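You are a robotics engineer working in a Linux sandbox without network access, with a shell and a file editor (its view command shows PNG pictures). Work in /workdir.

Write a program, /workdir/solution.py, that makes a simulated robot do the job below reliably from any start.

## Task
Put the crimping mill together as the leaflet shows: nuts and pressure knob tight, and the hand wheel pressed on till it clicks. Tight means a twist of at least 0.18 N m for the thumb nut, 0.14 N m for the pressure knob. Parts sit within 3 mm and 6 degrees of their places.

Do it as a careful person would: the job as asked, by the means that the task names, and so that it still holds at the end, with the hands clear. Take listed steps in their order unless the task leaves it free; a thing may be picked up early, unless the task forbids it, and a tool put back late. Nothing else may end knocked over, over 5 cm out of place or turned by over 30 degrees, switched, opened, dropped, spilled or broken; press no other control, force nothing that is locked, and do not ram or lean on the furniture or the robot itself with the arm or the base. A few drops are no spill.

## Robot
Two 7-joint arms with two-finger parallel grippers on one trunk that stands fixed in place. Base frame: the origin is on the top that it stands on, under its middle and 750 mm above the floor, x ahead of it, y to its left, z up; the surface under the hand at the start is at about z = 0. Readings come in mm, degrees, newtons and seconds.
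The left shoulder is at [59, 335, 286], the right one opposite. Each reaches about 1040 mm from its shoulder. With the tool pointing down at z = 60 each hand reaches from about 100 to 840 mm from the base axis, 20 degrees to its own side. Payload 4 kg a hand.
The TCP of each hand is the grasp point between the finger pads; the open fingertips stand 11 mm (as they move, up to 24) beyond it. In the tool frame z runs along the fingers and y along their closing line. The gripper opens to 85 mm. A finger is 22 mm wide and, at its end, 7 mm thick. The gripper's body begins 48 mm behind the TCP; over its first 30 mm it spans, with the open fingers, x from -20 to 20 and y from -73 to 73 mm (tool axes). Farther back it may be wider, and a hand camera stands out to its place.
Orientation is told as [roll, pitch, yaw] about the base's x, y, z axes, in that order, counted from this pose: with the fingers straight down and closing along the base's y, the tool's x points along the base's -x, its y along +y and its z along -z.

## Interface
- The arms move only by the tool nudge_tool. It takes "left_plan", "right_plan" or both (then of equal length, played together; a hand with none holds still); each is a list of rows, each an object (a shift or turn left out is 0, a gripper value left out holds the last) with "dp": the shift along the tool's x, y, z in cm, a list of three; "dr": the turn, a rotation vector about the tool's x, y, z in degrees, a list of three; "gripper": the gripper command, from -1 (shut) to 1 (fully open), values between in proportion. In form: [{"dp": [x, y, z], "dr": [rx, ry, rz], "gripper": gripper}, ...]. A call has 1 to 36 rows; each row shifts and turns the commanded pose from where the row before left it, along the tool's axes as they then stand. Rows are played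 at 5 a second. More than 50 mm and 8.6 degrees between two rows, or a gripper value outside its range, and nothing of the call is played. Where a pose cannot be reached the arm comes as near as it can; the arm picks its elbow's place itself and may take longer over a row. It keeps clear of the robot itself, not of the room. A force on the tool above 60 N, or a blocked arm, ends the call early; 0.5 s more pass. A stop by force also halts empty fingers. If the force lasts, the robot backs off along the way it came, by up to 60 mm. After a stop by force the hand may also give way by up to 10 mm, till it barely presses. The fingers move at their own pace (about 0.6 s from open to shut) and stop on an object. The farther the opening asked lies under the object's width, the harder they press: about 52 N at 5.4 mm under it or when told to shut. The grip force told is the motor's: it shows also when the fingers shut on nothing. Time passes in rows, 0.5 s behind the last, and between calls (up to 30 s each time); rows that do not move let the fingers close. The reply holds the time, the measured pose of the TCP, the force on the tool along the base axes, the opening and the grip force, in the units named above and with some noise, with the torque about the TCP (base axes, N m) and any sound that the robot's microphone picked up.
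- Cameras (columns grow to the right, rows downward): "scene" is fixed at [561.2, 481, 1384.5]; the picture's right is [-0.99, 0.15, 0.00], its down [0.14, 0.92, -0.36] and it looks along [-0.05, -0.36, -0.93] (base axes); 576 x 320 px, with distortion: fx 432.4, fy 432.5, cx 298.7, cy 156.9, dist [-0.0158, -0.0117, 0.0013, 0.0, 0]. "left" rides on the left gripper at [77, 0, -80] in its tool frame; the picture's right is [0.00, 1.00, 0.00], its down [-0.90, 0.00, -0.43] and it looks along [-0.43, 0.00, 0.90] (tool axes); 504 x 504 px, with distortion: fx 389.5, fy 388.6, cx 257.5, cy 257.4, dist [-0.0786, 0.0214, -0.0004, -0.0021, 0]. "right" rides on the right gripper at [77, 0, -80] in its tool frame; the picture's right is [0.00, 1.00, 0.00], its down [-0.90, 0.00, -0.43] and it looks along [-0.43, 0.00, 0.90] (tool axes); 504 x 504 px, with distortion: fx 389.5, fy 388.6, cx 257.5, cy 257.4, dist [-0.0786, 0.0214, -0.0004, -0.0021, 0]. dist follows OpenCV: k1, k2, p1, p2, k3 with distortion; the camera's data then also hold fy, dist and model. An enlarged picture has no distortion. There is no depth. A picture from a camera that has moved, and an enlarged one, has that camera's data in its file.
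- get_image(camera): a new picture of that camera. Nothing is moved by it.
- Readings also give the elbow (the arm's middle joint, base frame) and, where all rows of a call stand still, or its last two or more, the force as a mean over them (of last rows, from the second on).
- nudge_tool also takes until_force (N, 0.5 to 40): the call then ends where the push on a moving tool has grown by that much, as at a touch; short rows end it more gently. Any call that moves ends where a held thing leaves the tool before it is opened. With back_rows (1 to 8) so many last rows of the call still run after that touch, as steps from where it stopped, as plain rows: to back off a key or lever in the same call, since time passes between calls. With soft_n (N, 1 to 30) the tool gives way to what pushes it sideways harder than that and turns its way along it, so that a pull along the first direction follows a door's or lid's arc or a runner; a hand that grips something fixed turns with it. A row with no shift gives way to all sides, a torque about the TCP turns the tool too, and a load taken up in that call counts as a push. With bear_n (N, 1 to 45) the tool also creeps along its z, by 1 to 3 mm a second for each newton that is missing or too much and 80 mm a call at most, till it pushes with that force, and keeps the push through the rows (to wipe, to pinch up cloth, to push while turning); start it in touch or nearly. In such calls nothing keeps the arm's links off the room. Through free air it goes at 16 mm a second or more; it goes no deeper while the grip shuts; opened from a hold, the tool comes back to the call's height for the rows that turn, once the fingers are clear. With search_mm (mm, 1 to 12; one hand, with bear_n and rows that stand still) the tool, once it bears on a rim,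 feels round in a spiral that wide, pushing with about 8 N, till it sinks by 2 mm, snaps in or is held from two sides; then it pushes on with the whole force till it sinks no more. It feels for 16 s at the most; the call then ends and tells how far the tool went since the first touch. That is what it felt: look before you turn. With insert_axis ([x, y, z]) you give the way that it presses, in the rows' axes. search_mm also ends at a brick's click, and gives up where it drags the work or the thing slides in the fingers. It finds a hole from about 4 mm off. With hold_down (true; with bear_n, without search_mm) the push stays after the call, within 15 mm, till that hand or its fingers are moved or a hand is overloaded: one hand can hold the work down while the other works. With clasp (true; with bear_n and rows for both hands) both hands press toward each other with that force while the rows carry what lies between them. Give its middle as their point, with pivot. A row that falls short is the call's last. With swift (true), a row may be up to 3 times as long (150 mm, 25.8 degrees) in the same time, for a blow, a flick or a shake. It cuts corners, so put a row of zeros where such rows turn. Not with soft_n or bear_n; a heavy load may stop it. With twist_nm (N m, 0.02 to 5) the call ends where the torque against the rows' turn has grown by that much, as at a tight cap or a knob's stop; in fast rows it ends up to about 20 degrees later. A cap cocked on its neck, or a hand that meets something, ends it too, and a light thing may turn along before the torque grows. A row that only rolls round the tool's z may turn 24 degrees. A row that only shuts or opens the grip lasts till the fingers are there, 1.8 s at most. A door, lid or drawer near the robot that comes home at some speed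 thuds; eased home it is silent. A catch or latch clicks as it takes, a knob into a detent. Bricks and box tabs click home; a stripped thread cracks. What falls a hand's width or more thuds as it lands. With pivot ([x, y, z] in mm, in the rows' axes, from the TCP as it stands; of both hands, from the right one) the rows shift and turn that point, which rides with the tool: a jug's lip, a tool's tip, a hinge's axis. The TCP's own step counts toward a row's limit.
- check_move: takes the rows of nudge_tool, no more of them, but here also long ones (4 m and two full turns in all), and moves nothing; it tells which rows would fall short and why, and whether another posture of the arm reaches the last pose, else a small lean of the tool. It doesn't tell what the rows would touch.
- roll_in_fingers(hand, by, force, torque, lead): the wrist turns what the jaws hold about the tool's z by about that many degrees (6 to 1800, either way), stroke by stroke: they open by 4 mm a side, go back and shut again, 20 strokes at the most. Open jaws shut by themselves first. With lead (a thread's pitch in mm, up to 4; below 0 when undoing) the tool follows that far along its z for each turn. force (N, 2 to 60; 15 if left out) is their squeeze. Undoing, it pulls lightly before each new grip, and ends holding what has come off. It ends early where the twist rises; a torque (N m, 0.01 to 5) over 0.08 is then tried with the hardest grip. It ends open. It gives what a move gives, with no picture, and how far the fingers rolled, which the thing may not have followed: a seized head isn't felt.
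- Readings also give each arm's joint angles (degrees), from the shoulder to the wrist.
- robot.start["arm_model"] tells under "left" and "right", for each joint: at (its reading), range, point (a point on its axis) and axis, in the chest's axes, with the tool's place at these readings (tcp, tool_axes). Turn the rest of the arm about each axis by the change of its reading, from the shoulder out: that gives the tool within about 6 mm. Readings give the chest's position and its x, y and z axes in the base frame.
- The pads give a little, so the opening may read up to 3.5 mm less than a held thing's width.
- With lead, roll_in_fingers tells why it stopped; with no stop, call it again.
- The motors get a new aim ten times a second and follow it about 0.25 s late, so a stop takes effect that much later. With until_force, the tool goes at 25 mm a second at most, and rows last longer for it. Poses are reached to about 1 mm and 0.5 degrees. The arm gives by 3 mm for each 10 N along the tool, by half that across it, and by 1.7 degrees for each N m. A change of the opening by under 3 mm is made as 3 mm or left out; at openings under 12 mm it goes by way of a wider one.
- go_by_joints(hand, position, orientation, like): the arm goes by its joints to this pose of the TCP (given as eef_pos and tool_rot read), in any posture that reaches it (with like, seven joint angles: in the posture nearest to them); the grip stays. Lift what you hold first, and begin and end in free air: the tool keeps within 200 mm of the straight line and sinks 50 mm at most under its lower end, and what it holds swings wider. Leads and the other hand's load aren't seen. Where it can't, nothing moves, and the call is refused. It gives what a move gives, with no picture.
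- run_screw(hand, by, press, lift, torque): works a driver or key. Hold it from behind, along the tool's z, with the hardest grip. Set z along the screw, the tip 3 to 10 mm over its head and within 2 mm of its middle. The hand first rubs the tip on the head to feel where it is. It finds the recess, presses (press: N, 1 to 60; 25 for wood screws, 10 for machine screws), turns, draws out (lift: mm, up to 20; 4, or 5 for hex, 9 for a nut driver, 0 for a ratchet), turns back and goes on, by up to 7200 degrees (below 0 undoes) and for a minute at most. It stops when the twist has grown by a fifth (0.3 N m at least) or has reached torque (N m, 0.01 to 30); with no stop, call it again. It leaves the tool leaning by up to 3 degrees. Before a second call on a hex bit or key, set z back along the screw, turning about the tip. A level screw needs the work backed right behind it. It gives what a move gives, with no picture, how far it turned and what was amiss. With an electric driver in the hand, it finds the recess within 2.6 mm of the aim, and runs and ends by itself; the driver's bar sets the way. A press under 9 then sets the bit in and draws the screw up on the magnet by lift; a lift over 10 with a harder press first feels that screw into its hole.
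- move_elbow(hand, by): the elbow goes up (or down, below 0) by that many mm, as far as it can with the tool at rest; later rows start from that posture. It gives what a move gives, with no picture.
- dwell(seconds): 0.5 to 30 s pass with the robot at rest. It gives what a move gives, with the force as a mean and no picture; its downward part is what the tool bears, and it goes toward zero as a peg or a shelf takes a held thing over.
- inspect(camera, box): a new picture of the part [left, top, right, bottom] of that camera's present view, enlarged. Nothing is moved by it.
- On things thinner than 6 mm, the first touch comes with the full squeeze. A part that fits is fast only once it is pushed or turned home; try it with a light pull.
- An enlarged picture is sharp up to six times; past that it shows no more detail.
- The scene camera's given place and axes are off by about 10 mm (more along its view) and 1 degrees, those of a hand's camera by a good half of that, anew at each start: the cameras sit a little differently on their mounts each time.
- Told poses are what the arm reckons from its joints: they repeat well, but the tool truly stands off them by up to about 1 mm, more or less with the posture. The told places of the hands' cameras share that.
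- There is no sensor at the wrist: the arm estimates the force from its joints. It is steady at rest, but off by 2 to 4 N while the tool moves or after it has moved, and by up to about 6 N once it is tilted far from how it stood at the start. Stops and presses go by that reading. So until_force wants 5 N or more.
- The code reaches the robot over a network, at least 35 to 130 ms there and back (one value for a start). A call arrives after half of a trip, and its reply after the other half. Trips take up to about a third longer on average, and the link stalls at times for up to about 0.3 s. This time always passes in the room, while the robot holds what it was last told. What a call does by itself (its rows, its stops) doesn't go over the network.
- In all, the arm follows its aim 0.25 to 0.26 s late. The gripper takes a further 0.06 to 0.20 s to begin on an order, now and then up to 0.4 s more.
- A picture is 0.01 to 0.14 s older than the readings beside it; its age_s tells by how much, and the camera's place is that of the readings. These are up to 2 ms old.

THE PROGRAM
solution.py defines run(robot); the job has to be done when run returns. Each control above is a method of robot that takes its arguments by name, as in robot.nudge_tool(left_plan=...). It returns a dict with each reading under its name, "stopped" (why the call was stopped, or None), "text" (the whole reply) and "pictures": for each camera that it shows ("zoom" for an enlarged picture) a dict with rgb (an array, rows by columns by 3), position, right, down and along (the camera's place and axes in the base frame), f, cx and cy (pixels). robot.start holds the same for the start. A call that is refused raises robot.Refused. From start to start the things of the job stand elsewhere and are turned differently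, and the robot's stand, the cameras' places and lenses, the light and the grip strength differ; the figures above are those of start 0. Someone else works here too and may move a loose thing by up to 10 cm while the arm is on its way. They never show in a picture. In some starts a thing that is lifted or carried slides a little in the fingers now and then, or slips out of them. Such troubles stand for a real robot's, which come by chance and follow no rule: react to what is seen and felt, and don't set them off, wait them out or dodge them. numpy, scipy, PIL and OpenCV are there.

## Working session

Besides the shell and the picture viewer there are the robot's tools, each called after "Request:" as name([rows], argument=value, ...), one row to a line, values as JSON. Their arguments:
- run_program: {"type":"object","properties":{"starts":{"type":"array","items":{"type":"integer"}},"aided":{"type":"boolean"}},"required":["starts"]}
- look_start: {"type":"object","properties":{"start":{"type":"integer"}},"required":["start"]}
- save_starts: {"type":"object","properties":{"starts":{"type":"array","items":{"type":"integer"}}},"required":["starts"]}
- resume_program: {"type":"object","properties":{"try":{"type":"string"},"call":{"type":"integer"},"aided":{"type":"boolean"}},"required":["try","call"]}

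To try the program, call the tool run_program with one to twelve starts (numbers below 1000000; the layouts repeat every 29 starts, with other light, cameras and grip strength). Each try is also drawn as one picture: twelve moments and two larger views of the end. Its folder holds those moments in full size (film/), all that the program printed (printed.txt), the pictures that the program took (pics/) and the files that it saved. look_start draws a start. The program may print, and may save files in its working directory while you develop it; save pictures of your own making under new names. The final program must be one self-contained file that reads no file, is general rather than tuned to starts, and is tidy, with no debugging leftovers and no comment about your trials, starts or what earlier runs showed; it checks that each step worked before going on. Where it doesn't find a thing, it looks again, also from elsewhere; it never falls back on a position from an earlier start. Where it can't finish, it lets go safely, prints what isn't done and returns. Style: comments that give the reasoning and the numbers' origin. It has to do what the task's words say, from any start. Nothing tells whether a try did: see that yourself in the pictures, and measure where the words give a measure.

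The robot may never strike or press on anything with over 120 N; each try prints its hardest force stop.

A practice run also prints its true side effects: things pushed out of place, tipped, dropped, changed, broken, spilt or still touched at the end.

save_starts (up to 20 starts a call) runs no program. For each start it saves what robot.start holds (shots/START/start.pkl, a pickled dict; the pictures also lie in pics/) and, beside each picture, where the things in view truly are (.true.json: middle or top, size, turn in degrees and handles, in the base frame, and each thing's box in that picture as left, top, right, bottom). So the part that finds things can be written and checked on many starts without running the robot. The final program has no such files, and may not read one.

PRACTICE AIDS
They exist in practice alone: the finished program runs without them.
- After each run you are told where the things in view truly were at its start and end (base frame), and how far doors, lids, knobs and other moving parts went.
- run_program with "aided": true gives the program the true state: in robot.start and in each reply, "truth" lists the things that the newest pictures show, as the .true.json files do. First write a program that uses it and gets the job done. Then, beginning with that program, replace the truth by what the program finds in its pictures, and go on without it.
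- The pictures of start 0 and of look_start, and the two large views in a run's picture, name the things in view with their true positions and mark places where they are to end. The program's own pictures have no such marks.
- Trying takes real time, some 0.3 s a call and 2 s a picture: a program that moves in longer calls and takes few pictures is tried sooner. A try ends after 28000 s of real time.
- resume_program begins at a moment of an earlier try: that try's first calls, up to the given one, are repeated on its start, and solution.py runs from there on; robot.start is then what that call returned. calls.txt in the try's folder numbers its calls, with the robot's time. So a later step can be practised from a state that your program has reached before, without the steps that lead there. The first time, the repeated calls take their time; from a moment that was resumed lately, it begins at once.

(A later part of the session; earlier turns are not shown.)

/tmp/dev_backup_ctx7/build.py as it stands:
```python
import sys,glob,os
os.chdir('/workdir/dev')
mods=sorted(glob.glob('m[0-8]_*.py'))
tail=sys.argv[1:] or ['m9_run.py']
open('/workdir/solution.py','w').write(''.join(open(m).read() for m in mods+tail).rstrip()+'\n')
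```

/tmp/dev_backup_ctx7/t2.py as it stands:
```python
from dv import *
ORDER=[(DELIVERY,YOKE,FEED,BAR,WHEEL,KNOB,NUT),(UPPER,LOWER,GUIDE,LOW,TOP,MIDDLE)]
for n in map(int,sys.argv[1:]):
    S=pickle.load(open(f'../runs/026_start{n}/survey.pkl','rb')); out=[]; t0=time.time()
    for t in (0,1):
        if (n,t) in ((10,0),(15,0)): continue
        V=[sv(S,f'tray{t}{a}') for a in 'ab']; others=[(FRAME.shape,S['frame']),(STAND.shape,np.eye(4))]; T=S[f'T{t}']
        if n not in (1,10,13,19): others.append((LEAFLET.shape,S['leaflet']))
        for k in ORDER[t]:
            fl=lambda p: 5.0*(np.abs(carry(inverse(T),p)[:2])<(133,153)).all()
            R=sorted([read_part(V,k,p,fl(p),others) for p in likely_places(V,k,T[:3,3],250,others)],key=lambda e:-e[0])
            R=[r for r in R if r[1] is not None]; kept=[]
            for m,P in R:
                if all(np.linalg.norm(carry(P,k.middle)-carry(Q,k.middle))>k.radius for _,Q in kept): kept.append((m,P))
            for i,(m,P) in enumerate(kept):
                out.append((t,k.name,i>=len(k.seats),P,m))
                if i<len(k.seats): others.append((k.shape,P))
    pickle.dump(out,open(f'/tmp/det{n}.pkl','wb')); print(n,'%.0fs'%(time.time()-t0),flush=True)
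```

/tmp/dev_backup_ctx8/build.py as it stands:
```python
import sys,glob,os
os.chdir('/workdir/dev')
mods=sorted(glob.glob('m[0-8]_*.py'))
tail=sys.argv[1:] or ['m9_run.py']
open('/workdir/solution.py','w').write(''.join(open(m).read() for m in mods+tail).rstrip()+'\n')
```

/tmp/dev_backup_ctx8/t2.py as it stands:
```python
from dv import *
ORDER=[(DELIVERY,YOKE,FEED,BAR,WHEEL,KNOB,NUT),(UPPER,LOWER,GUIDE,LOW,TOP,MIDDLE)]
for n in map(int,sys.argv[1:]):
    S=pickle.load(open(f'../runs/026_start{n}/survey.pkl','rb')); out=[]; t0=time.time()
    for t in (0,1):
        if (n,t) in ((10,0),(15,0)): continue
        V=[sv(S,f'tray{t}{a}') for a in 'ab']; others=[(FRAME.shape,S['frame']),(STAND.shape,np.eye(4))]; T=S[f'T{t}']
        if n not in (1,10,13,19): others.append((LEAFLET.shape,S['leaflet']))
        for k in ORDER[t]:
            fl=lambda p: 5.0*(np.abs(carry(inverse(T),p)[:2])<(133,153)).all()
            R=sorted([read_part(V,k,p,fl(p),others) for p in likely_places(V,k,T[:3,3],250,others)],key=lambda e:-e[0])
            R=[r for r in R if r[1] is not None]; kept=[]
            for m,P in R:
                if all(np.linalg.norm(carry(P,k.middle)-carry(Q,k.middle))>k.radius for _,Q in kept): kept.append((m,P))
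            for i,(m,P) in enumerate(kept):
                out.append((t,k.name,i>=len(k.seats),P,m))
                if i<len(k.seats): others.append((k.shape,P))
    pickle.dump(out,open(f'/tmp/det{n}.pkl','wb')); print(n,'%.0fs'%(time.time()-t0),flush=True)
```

```bash
cd /workdir/dev; cat m6_room.py; cat t2.py
```

```text
# ---------------------------------------------------------------- what is known of the room
SURE = 0.57     # the merit from which a part counts as seen; what merely looks like one stays below that
LEVEL = [np.eye(4)]
# What lies in and round each tray. The first two lie on the fixtures in the tray's +y half.
CONTENTS = {ROLLER_TRAY: (UPPER, LOWER, GUIDE, LOW, TOP, MIDDLE), YOKE_TRAY: (YOKE, BAR, DELIVERY, FEED, WHEEL, KNOB, NUT)}
MILL_FLOORS = (BASE_TOP, TABLE_TOP, YOKE_TOP)       # the level faces of the mill, on which a part could come to lie


class Room:
    """The two hands and all that they have seen."""

    def __init__(self, robot):
        self.link = Link(robot)
        self.hands = [Hand(self.link, side) for side in ("left", "right")]
        self.stand, self.frame, self.leaflet = Thing(STAND, np.eye(4)), None, None
        self.trays, self.parts = [], []

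    def standing(self, *without):
        """All things whose place is known and that no hand holds, but for these."""
        held = [hand.load for hand in self.hands]
        return [thing for thing in (self.stand, self.frame, self.leaflet, *self.trays, *self.parts)
                if thing and not thing.lost and thing not in held and thing not in without]

    def fitted(self):
        return [thing for thing in self.parts if thing.seat is not None]

    def loose(self, kind):
        return [thing for thing in self.parts if thing.kind is kind and thing.seat is None and not thing.lost]

    def lost(self, kind):
        return [thing for thing in self.parts if thing.kind is kind and thing.lost]

    def missing(self, kind):
        return len(kind.seats) - sum(thing.kind is kind and not thing.lost for thing in self.parts)

    def relief(self, *without):
        return Relief(self.standing(*without), 0.0 if self.leaflet else TALLEST)

    def around(self, thing, pose=None, without=()):
        """The shapes and poses of what stands near enough to hide some of a thing."""
        middle = carry(thing.pose if pose is None else pose, thing.kind.middle)
        near = [(other.kind.shape, other.pose) for other in self.standing(thing, *without)
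                if np.linalg.norm(other.middle - middle) < other.kind.radius + thing.kind.radius + 30]
        return near + [(hand.load.kind.shape, hand.pose @ hand.load_pose) for hand in self.hands
                       if hand.load and hand.load is not thing]

    def floor_at(self, point):
        """The height of the level face under a point."""
        if (np.abs(carry(inverse(self.frame.pose), point)[:2]) < BASE_HALF).all():
            return max((floor for floor in MILL_FLOORS if floor < point[2]), default=BASE_TOP)
        return TRAY_FLOOR * any((np.abs(carry(inverse(tray.pose), point)[:2]) < TRAY_HALF).all() for tray in self.trays)

    def grounded(self, kind, pose):
        """The pose with the part right on the floor, if it is within 3 mm of that: heights are what is seen least well."""
        points = carry(pose, kind.shape.skin)
        feet = points[points[:, 2] < points[:, 2].min() + 0.5]
        gap = feet[:, 2].min() - self.floor_at(feet.mean(0) + 3 * EZ)
        return shift(0, 0, -gap * (abs(gap) < 3)) @ pose

    def mill(self):
        """The frame with all that has been fitted to it, as one kind of thing."""
        if not self.fitted():
            return FRAME
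        shape = Shape(rough=0.4)
        shape.include(FRAME.shape, np.eye(4))
        for thing in self.fitted():
            shape.include(thing.kind.shape, thing.seat)
        shape.skin = FRAME.shape.skin       # so that the frame's colour is expected on the frame alone
        return Kind("mill", shape, FRAME.colour, HALF_TURN[:1])

    def move_frame(self, pose):
        self.frame.pose = pose
        for thing in self.fitted():
            thing.pose = pose @ thing.seat

    # -------- where the hands go
    def other(self, hand):
        return self.hands[1 - self.hands.index(hand)]

    def hand_for(self, point):
        return min(self.hands, key=lambda hand: np.linalg.norm(hand.shoulder - point))

    def make_way_for(self, hand):
        idle = self.other(hand)
        if apart(idle.pose, idle.rest)[0] > 20:
            idle.go_home(self.relief())

    def viewpoints(self, hand, point, distances):
        """Poses of the tool, within easy reach, that have the point in the middle of the picture: (poses, costs)."""
        poses = np.array([shift(point - carry(pose @ NOMINAL_MOUNT, distance * EZ)) @ pose
                          for distance in distances for pose in pointing_down(15, 30)])
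        costs, relief, outline = hand.strain(poses), self.relief(), hand.outline()[::3]
        usable = [n for n in np.flatnonzero(costs < 2) if relief.lift(carry(poses[n], outline), 12) < -15]
        return poses[usable], costs[usable]

    def go_over(self, hand, point, distance, sight=-EZ, unlike=None):
        """Aims the camera at a point, as nearly along the sight as the arm allows, but from beside an unlike view."""
        self.make_way_for(hand)
        poses, costs = self.viewpoints(hand, point, (distance, distance + 50))
        if not len(poses):
            raise Trouble(f"the {hand.side} camera can't be aimed at {np.round(point)}")
        sights = (poses @ NOMINAL_MOUNT)[:, :3, 2]
        costs = costs + 12 * (1 - sights @ unit(sight)) + 0.004 * apart_in_turn(hand.pose, poses)
        if unlike:
            costs += 8 * np.maximum(0.45 - np.linalg.norm(sights - unlike.camera[:3, 2], axis=1), 0)
        hand.travel(poses[costs.argmin()], self.relief())

    def views_over(self, place, distance=420):
        """Two sharp views of a place on the table, 25 degrees apart. From 420 mm they show all within 250 mm of it."""
        hand = self.hand_for(place)
        self.go_over(hand, place, distance)
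        first = hand.panorama()
        self.go_over(hand, place, distance, unlike=first)
        return [first, hand.panorama()]

    # -------- the frame, and the cameras by it
    def likely_frame_places(self):
        if self.frame:
            yield self.frame.pose[:3, 3]
        for hand in self.hands:
            hand.go_home(self.relief())
        picture = self.link.call("get_image", camera="scene")["pictures"]["scene"]
        scene = View(picture["rgb"], picture["f"], (picture["cx"], picture["cy"]),
                     upright(picture["down"], picture["along"], picture["position"]))
        # The frame has to stand where both hands reach it.
        yield from (pose[:3, 3] for _, pose in search(scene, self.mill(), LEVEL, (500, 0), 400, 3))
        yield from np.array(list(itertools.product((550, 350), (0, -220, 220), (0,))), float)

    def find_frame(self):
        for place in self.likely_frame_places():
            hand = next((hand for hand in self.hands if hand.load), self.hand_for(place))
            self.go_over(hand, place, 420)
            views = [hand.look()]
            if self.frame and self.sight_frame(views):
                return
            fit = recognise(views, self.mill(), LEVEL, place, 130, (10, 10, 10, 2, 2, 10))
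            if fit.support > 0.4:
                self.frame = self.frame or Thing(FRAME, fit.pose)
                # The frame is the same when turned by half, but the parts on it keep their sides.
                before = self.frame.pose
                either = [levelled(fit.pose) @ twin for twin in FRAME.twins]
                self.move_frame(min(either, key=lambda pose: apart(pose, before)[1]))
                if self.sight_frame(views):
                    return
                self.move_frame(before)
        raise Trouble("the frame isn't seen anywhere")

    def sight_frame(self, views):
        """Takes the frame's pose afresh from these pictures; False if they show that it isn't where it stood."""
        def match(shape, others):
            return settle(shape, self.frame.pose, views, 4, (3, 3, 1, 0.1, 0.1, 2), others, levelled(self.frame.pose), 0.6)

        fit = match(FRAME.shape, self.around(self.frame))
        # Where little of the frame shows, its parts have to bear it out. They have play, so they give a rougher pose.
        if self.fitted() and (fit.count < 100 or fit.support <= 0.5):
            whole = match(self.mill().shape, self.around(self.frame, without=self.fitted()))
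            fit = fit if min(fit.support, whole.support) > 0.5 and apart(fit.pose, whole.pose)[0] < 4 else whole
        if fit.support > 0.5:
            self.move_frame(fit.pose)
        return fit.support > 0.5 or fit.count < 40

    def calibrate(self, hand, distance, count):
        """Finds how the camera truly sits on the hand: seen from all sides, the frame must stand at one place."""
        self.make_way_for(hand)
        poses, costs = self.viewpoints(hand, self.frame.middle, (distance,))
        steep = (poses @ NOMINAL_MOUNT)[:, 2, 2] < -0.65
        poses, costs, chosen = poses[steep], costs[steep], []
        if len(poses) < count:
            raise Trouble(f"the {hand.side} camera can't be brought over the frame")
        for _ in range(count):      # each one as unlike the others as can be, in its turn and in its tilt
            unlike = [0.15 * apart_in_turn(pose, poses) + 57 * np.linalg.norm(poses[:, 2, :3] - pose[2, :3], axis=1)
                      for pose in chosen]
            chosen.append(poses[np.argmax(np.min(unlike, axis=0, initial=90) - 8 * costs)])
        views = []
        for goal in sorted(chosen, key=lambda pose: hand.outward * -wrist_roll(pose, hand.forearms(wrist_of(pose)))):
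            hand.travel(goal, self.relief())
            views.append(hand.look(self.frame.middle, 270))
        for reach in (40, 10, 5):
            self.fit_mount(hand, views, reach)

    def fit_mount(self, hand, views, reach):
        """Brings the camera's mount and the frame's pose into line with views that are off by reach mm at most."""
        known = self.frame.pose
        heights = [shift(0, 0, known[2, 3] + z * reach / 3) for z in (-1, 0, 1)]
        fits = [recognise([view], FRAME, heights, known[:3, 3], reach, (10, 10, 10, 2, 2, 3),
                          lambda pose: apart(pose, known)[1] < 25) for view in views]
        good = [(view, fit) for view, fit in zip(views, fits) if fit.support > max(0.4, 0.7 * max(f.support for f in fits))]
        if len(good) < 3:
            raise Trouble(f"the {hand.side} camera shows the frame in only {len(good)} pictures")
        # Beside what the picture leaves open, the arm's told pose is off by about 0.3 mm and 0.1 degrees.
        weights = [np.linalg.cholesky(np.linalg.inv(np.linalg.inv(fit.information) + np.diag([0.09] * 3 + [0.01] * 3))).T
                   for _, fit in good]
        sights = [(view.told, inverse(view.camera) @ fit.pose) for view, fit in good]

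        def misses(x):
            mount, frame = small_move(x[:6]), known @ small_move(x[6:])
            each = [weight @ twist_of(inverse(frame) @ told @ mount @ seen) for weight, (told, seen) in zip(weights, sights)]
            # The frame stands level on the table; without that, its height would pass for the camera's.
            return np.concatenate([*each, x[:6] / (6, 6, 6, 0.6, 0.6, 0.6), frame[2, [0, 1, 3]] / (0.001, 0.001, 0.3)])

        found = least_squares(misses, np.r_[twist_of(hand.mount), np.zeros(6)], loss="soft_l1", f_scale=2).x
        hand.mount = small_move(found[:6])
        self.move_frame(levelled(known @ small_move(found[6:])))
        for view in views:
            view.camera = view.told @ hand.mount

    # -------- leaflet, trays and parts
    def find_leaflet(self, hand):
        """The leaflet is what the hands could knock over. It faces the frame, so it is sought from over the frame."""
        centre = self.frame.pose[:3, 3]
        for turned in (0, 55, -55, 110, -110, 180):
            way = turn(EZ, heading(-centre) + turned)[:3, 0]
            point = centre + 280 * way + 120 * EZ
            for _ in range(3):
                views = self.stereo_views(hand, point, 0.4 * way - EZ)
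                pose = leaflet_in(views) if views else None
                if pose is None:
                    break
                # Its ends are known only if all of it was in view.
                way, aimed, point = pose[:3, 1], point, carry(pose, LEAFLET.middle)
                if np.linalg.norm(point - aimed) < 70:
                    self.leaflet = Thing(LEAFLET, settle(LEAFLET.shape, pose, views, 8, (8, 3, 1, 0.2, 0.2, 1)).pose)
                    return
        raise Trouble("the leaflet isn't seen, so the hands can't go down safely")

    def stereo_views(self, hand, point, sight):
        """Two views of a point, from places 90 mm apart with the camera turned alike; none if it is out of reach."""
        if not len(self.viewpoints(hand, point, (520, 570))[0]):
            return []
        self.go_over(hand, point, 520, sight)
        first = hand.panorama()
        beside = np.array([shift(90 * turn(EZ, way)[:3, 0]) @ hand.aim for way in range(0, 360, 45)])
        hand.travel(beside[np.argmin(hand.strain(beside) + np.abs((beside - hand.aim)[:, :3, 3] @ sight) / 40)], self.relief())
        return [first, hand.panorama()]

    def find_trays(self):
        """Looks all round the frame, first to its two sides along the leaflet, and lists what lies in each tray."""
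        for way in (0, 180, 315, 225, 270):
            place = self.frame.pose[:3, 3] + 300 * (self.leaflet.pose @ turn(EZ, way))[:3, 0]
            if len(self.trays) == 2 or any(np.linalg.norm(tray.middle - place) < 200 for tray in self.trays):
                continue
            hand, spread = self.hand_for(place), (10, 10, 2, 0.3, 0.3, 5)
            self.go_over(hand, place, 420)
            fit = recognise([hand.look()], BARE_TRAY, LEVEL, place, 130, spread)
            if fit.support > 0.4:
                views = self.views_over(fit.pose[:3, 3])
                fit = max(recognise(views, BARE_TRAY, LEVEL, fit.pose[:3, 3], 40, spread),
                          settle(BARE_TRAY.shape, fit.pose, views, 10, spread), key=lambda fit: fit.support)
                if fit.support > 0.6:
                    self.list_contents(Thing(BARE_TRAY, levelled(fit.pose)), views)

    def list_contents(self, tray, views):
        """Tells by what lies on its fixtures which tray this is and how it is turned, and lists its parts."""
        self.trays.append(tray)
        expected = PARTS
        for rank, (kind, contents) in itertools.product((0, 1), CONTENTS.items()):
            found = kind not in [other.kind for other in self.trays] and self.pick_out(views, contents[rank], tray.middle)
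            if found:
                tray.kind, expected = kind, contents
                tray.pose = tray.pose @ turn(EZ, 180 * (carry(inverse(tray.pose), found[0].middle)[1] < 0))
                break
        for kind in expected:
            self.pick_out(views, kind, tray.middle)

    def pick_out(self, views, kind, centre):
        """Adds the missing parts of a kind that the views show within 250 mm of the centre, and returns them."""
        if not self.missing(kind):
            return []
        others = [(thing.kind.shape, thing.pose) for thing in self.standing(*self.trays)]
        places = likely_places(views, kind, [shift(0, 0, 3) @ rest for rest in kind.rests] + kind.stored, centre, 250, others)
        if np.linalg.norm((centre - self.frame.middle)[:2]) < 150:
            for floor in MILL_FLOORS:
                rests = [shift(0, 0, floor) @ rest for rest in kind.rests]
                places += likely_places(views, kind, rests, self.frame.middle, 90, others)[:2]
        readings, found = [], []
        for place in places:
            score, pose = read_part(views, kind, place, self.floor_at(place), others)
            # Each time that a closer look has shown nothing at a place, it takes more to believe in a part there.
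            readings.append((score - 0.05 * sum(np.linalg.norm(place - thing.middle) < 10 for thing in self.lost(kind)), pose))
        for score, pose in sorted(readings, key=lambda entry: -entry[0]):
            if score > SURE and self.missing(kind) and all(
                    np.linalg.norm(carry(pose, kind.middle) - thing.middle) > min(kind.radius, thing.kind.radius, 20)
                    for thing in self.parts if not thing.lost):
                found.append(Thing(kind, pose))
                self.parts.append(found[-1])
        return found

    def seek(self, kind):
        """Looks for missing parts of a kind: where one was last, in the trays, on the mill, and then farther out."""
        trays = [tray.middle for tray in sorted(self.trays, key=lambda tray: kind not in CONTENTS.get(tray.kind, ()))]
        centres = [*(thing.middle * (1, 1, 0) for thing in self.lost(kind)[-1:]), *trays[:1], self.frame.pose[:3, 3], *trays[1:]]
        for distance in (420, 300):
            ring = [centre + 0.6 * distance * turn(EZ, way)[:3, 0] for centre in centres for way in range(0, 360, 60)]
            looked = []
            for place in (*centres, *ring):
                if all(np.linalg.norm(place - other) > 0.3 * distance for other in looked) and len(
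                        self.viewpoints(self.hand_for(place), place, (distance, distance + 50))[0]):
                    looked.append(place)
                    views = self.views_over(place, distance)
                    for sought in (kind, *(other for other in PARTS if other is not kind)):
                        self.pick_out(views, sought, place)
                    if not self.missing(kind):
                        return
        raise Impasse(f"a {kind.name} isn't seen anywhere")

    def survey(self):
        self.find_frame()
        hand = self.hand_for(self.frame.middle)
        if not self.leaflet:
            self.calibrate(hand, 400, 4)
            self.find_leaflet(hand)
        for hand in (hand, self.other(hand)):
            self.calibrate(hand, 280, 6)
        self.find_trays()


from dv import *
import json
class R: pass
for n in map(int,sys.argv[1:]):
    S=pickle.load(open(f'../runs/026_start{n}/survey.pkl','rb')); t0=time.time()
    r=R(); r.start=pickle.load(open(f'../shots/{n}/start.pkl','rb')); job=Job(r); job.frame=Thing(FRAME,S['frame'])
    back=unit(np.cross(S['T1'][:3,3]-S['T0'][:3,3],EZ)); back*=-np.sign(back@S['frame'][:3,3])
    job.leaflet=Thing(LEAFLET,levelled(S['leaflet']) if n not in (1,10,13,19) else upright(back,EZ,S['frame'][:3,3]+230*back))
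    for t in (0,1):
        if (n,t) in ((10,0),(15,0)): continue
        job.list_contents(Thing(BARE_TRAY,levelled(S[f'T{t}'])),[sv(S,f'tray{t}{a}') for a in 'ab'])
    T=json.load(open(f'../shots/{n}/pics/000_scene.true.json'))['things']; bad=[]
    for p in job.parts:
        c=[x for x in T if x['name']==p.kind.name]
        if len(c)==len(p.kind.seats):
            x=min(c,key=lambda x:np.linalg.norm(p.middle-x['centre'])); d=np.linalg.norm(p.middle-x['centre'])
            if d>5 or (p.kind.round_about!=0 and abs(p.kind.tilt(p.pose)-min(x['tilt'],180-x['tilt'] if len(p.kind.twins)==4 else 999))>12): bad.append((p.kind.name,round(d),round(p.kind.tilt(p.pose)),x['tilt']))
    pickle.dump(([(t.kind.name,t.pose) for t in job.trays],[(t.kind.name,t.pose) for t in job.parts],job.leaflet.pose),open(f'/tmp/det{n}.pkl','wb'))
    print(n,[t.kind.name for t in job.trays],'missing',[k.name for k in PARTS if job.missing(k)],'bad',bad,'%.0fs'%(time.time()-t0),flush=True)
```

```bash
cd /workdir/dev; cp -r /workdir/dev /tmp/dev_backup_ctx9; python3 build.py x_log.py x_run.py; cat x_run.py; cat x_log.py; python3 -c "import ast;ast.parse(open('/workdir/solution.py').read())"; df -h /workdir | tail -1; du -sh /workdir/runs
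```

```text
def run(robot):
    job = Job(robot)
    guarded(job, (job.assemble, job.withdraw))


# ---- development only: logging, overlays, state
import pickle, time, os, traceback, glob
np.set_printoptions(precision=2, suppress=True, linewidth=200)
_LOG = open("log.txt", "w")
_N = {"call": 0, "pic": 0, "t0": time.time()}
_print = print
def log(*a, **k):
    _print(*a, file=_LOG, **k); _LOG.flush()
def print(*a, **k):
    log("!!", *a, **k); _print(f"[{_N['call']}]", *(str(x)[:170] for x in a), **k)
_call = Link.call
def _logged(self, control, **a):
    t = time.time()
    r = _call(self, control, **a)
    _N["call"] += 1
    if control not in ("inspect", "get_image"):
        side = a.get("hand") or ("left" if "left_plan" in a else "right")
        rows = a.get(side + "_plan", [])
        opts = {k: v for k, v in a.items() if not k.endswith("_plan") and k != "hand"}
        extra = [l[:150] for l in r["text"].split("\n") if not l.startswith(("left_", "right_", "chest", "time_s", "left joints", "right joints", "stops so far"))]
        if any("leant" in l or "limit" in l or "heard" in l or "blocked" in l for l in extra): log(f"   NOTE #{_N['call']} {side} F={r.get(side+'_wrist_force')}", extra)
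        log(f"      #{_N['call']} t={r.get('time_s')} real={time.time()-t:.1f} {control[:6]} {side[0]} n={len(rows)} {opts or ''} p={r.get(side+'_eef_pos')} r={r.get(side+'_tool_rot')} F={r.get(side+'_wrist_force')} M={r.get(side+'_moment')} w={r.get(side+'_width')} g={r.get(side+'_grip_force')} {extra or ''}" + (f" j={[round(v) for v in r[side+'_joint angles']]}" if len(rows) > 9 else ""))
    return r
Link.call = _logged
def snap(tag, views, items, others=()):
    ims = []
    for v in views[-4:]:
        im = np.ascontiguousarray(v.rgb.copy())
        for shape, pose in items:
            if pose is not None:
                for u in v.project(carry(pose, v.edges_of(shape, pose, [o for o in others if o[0] is not shape])[0])):
                    cv2.circle(im, (int(u[0] * 16), int(u[1] * 16)), 12, (0, 255, 0), -1, cv2.LINE_AA, 4)
        ims.append(im)
    h = max(i.shape[0] for i in ims)
    cv2.imwrite(f"s{_N['call']:04d}_{tag.replace(' ', '')}.jpg", np.hstack([np.pad(i, ((0, h - i.shape[0]), (0, 0), (0, 0))) for i in ims])[:, :, ::-1], [1, 82])
_FITS = []
_fit = fit_edges
def fit_edges(*a, **k):
    f = _fit(*a, **k); _FITS.append(f); del _FITS[:-60]
    return f
def spy(owner, name, after, before=None):
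    inner = owner[name] if isinstance(owner, dict) else getattr(owner, name)
    def outer(*a, **k):
        memo = before(*a, **k) if before else None
        r = inner(*a, **k)
        after(r, memo, *a, **k)
        return r
    owner.__setitem__(name, outer) if isinstance(owner, dict) else setattr(owner, name, outer)
def fresh(value=None):
    _FITS.clear(); return value
def _read(r, memo, views, kind, place, floor, others, known=()):
    if r[1] is not None:
        log(f"   read {kind.name} merit {r[0]:.2f} at {carry(r[1], kind.middle).round(1)} tilt {kind.tilt(r[1]):.0f}" + (f" moved {twist_of(inverse(known[0]) @ r[1])}" if known else ""))
    if known: snap("exam" + kind.name, views, [(kind.shape, r[1])], others)
spy(globals(), "read_part", _read)
spy(globals(), "leaflet_in", lambda r, m, views: (log("   leaflet", None if r is None else twist_of(r)), snap("leaf", views, [(LEAFLET.shape, r)])))
spy(globals(), "recognise", lambda r, m, views, kind, *a, **k: log(f"   recognise {kind.name} {r.support:.2f} {r.pose[:3, 3]}") if len(a[0]) == 1 else None)
spy(Job, "find_leaflet", lambda r, m, job, hand: log("   leaflet fit", twist_of(job.leaflet.pose), max(f.support for f in _FITS[-7:])))
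spy(Job, "calibrate", lambda r, m, job, hand, *a: log("   mount", hand.side, twist_of(hand.mount), "frame", twist_of(job.frame.pose)))
spy(Job, "list_contents", lambda r, m, job, tray, views: snap("tray", views, [(t.kind.shape, t.pose) for t in job.standing()]))
spy(Job, "turn_down", lambda r, m, job, hand, seat: log("   turned", r, twist_of(inverse(job.frame.pose @ seat) @ hand.pose @ hand.load_pose)))
spy(Job, "seek", lambda r, m, job, kind: log("   sought", kind.name))
spy(Job, "choose_front", lambda r, m, job: log("   front", heading(job.frame.pose[:3, 0])))
def _sf(r, before, job, views):
    f = max(_FITS[::-1], key=lambda f: (f.pose is job.frame.pose, f.support))
    log(f"   frame {r} sup {f.support:.2f} n {f.count} moved {twist_of(inverse(before) @ f.pose)}")
    if f.support < 0.65: snap("frame", views, [(FRAME.shape, f.pose)], job.around(job.frame))
spy(Job, "sight_frame", _sf, lambda job, views: fresh(job.frame.pose))
def _sl(r, before, job, hand):
    log(f"   load firm {_FITS[0].support:.2f} n {_FITS[0].count} slid {max(f.support for f in _FITS[1:]):.2f} {'SLID' if r[2] else ''} moved {twist_of(r[1].pose @ inverse(before))}")
    snap("load", r[0], [(hand.load.kind.shape, r[0][0].tool @ r[1].pose)])
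spy(Job, "match_load", _sl, lambda job, hand: fresh(hand.load_pose))
_merit = merit
def merit(fit, kind, views, others, whole=True):
    m = _merit(fit, kind, views, others, whole)
    if not whole: _SEAT.append((round(float(m), 2), fit.count, round(float(fit.pose[2, 3]), 1))); _SEAT_VIEWS[:] = [views, others]
    return m
_SEAT, _SEAT_VIEWS = [], []
_ss = Job.sight_seat
def sight_seat(job, hand, thing, seat, allowed=SEATED):
    _SEAT.clear()
    try: return _ss(job, hand, thing, seat, allowed)
    finally:
        log(f"   seat {thing.kind.name} off {twist_of(inverse(job.frame.pose @ seat) @ thing.pose)} {len(_SEAT)} {sorted(_SEAT[-int((thing.kind.entry+4)/3+1):], reverse=True)[:3]}")
        if _SEAT: snap("seat" + thing.kind.name, _SEAT_VIEWS[0], [(thing.kind.shape, thing.pose)], _SEAT_VIEWS[1])
Job.sight_seat = sight_seat
spy(Job, "examine", lambda p, m, job, t, old: log(f"   plan {t.kind.name} {'PARK ' + str(p.target[:3, 3]) if p.seat is None else ''} {p.hand.side} cost {p.cost:.1f} drop {p.drop:.1f} tilt {tilt_of(t.pose @ p.grip):.0f} lean {tilt_of(p.target @ p.grip):.0f} hold {p.faces.hold(p.grip):.2f}"))
spy(Job, "insert", lambda r, m, job, hand, seat: log("   inserted", twist_of(inverse(job.frame.pose @ seat) @ hand.pose @ hand.load_pose)))
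KINDS = {k.name: k for k in (*PARTS, FRAME, ROLLER_TRAY, YOKE_TRAY, BARE_TRAY, LEAFLET)}
def save_state(job, kind):
    th = lambda t: (t.kind.name, t.pose, t.seat, t.set_down, t.lost)
    st = dict(frame=th(job.frame), leaflet=th(job.leaflet), trays=[th(t) for t in job.trays], parts=[th(t) for t in job.parts],
              hands=[(h.mount, h.offset, dict(h.lens, rgb=np.zeros(h.lens["rgb"].shape, bool))) for h in job.hands], arm_model=job.link.readings["arm_model"], readings={k: v for k, v in job.link.readings.items() if k != "pictures"})
    pickle.dump(st, open(f"state_{_N['call']}.pkl", "wb"))
    log(f"== {kind.name} at call {_N['call']} t {job.link.readings['time_s']} real {time.time()-_N['t0']:.0f} cpu {time.process_time():.0f}")
spy(Job, "fit", lambda *a: None, save_state)
def load_state(robot, path):
    st = pickle.load(open(path, "rb"))
    _N["call"] = int(path.split("_")[-1][:-4])
    class R:
        def __getattr__(s, n): return getattr(robot, n)
    r = R(); r.start = dict(st["readings"], pictures={s: h[2] for s, h in zip(("left", "right"), st["hands"])})
    job = Job(r)
    def th(n, p, s, d, l=False):
        t = Thing(KINDS[n], p); t.seat, t.set_down, t.lost = s, d, l; return t
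    job.frame, job.leaflet = th(*st["frame"]), th(*st["leaflet"])
    job.trays, job.parts = [th(*t) for t in st["trays"]], [th(*t) for t in st["parts"]]
    for h, (m, o, _) in zip(job.hands, st["hands"]): h.mount, h.offset = m, o; h.aim = h.pose
    return job
def guarded(job, steps):
    for step in steps:
        try: step()
        except Trouble as trouble: print("Stopped:", trouble)
        except Exception:
            log(traceback.format_exc()); _print(traceback.format_exc()[-500:])
    print("missing", [kind.name for kind in PARTS for _ in job.free_seats(kind)], job.link.readings["time_s"], round(time.time() - _N["t0"]))
def go_on(job, kinds=PARTS):
    for kind in kinds:
        while job.free_seats(kind): job.persist(job.fit, kind)
/dev/vda        252G  3.3G   78G   4% /
1.7G	/workdir/runs
```

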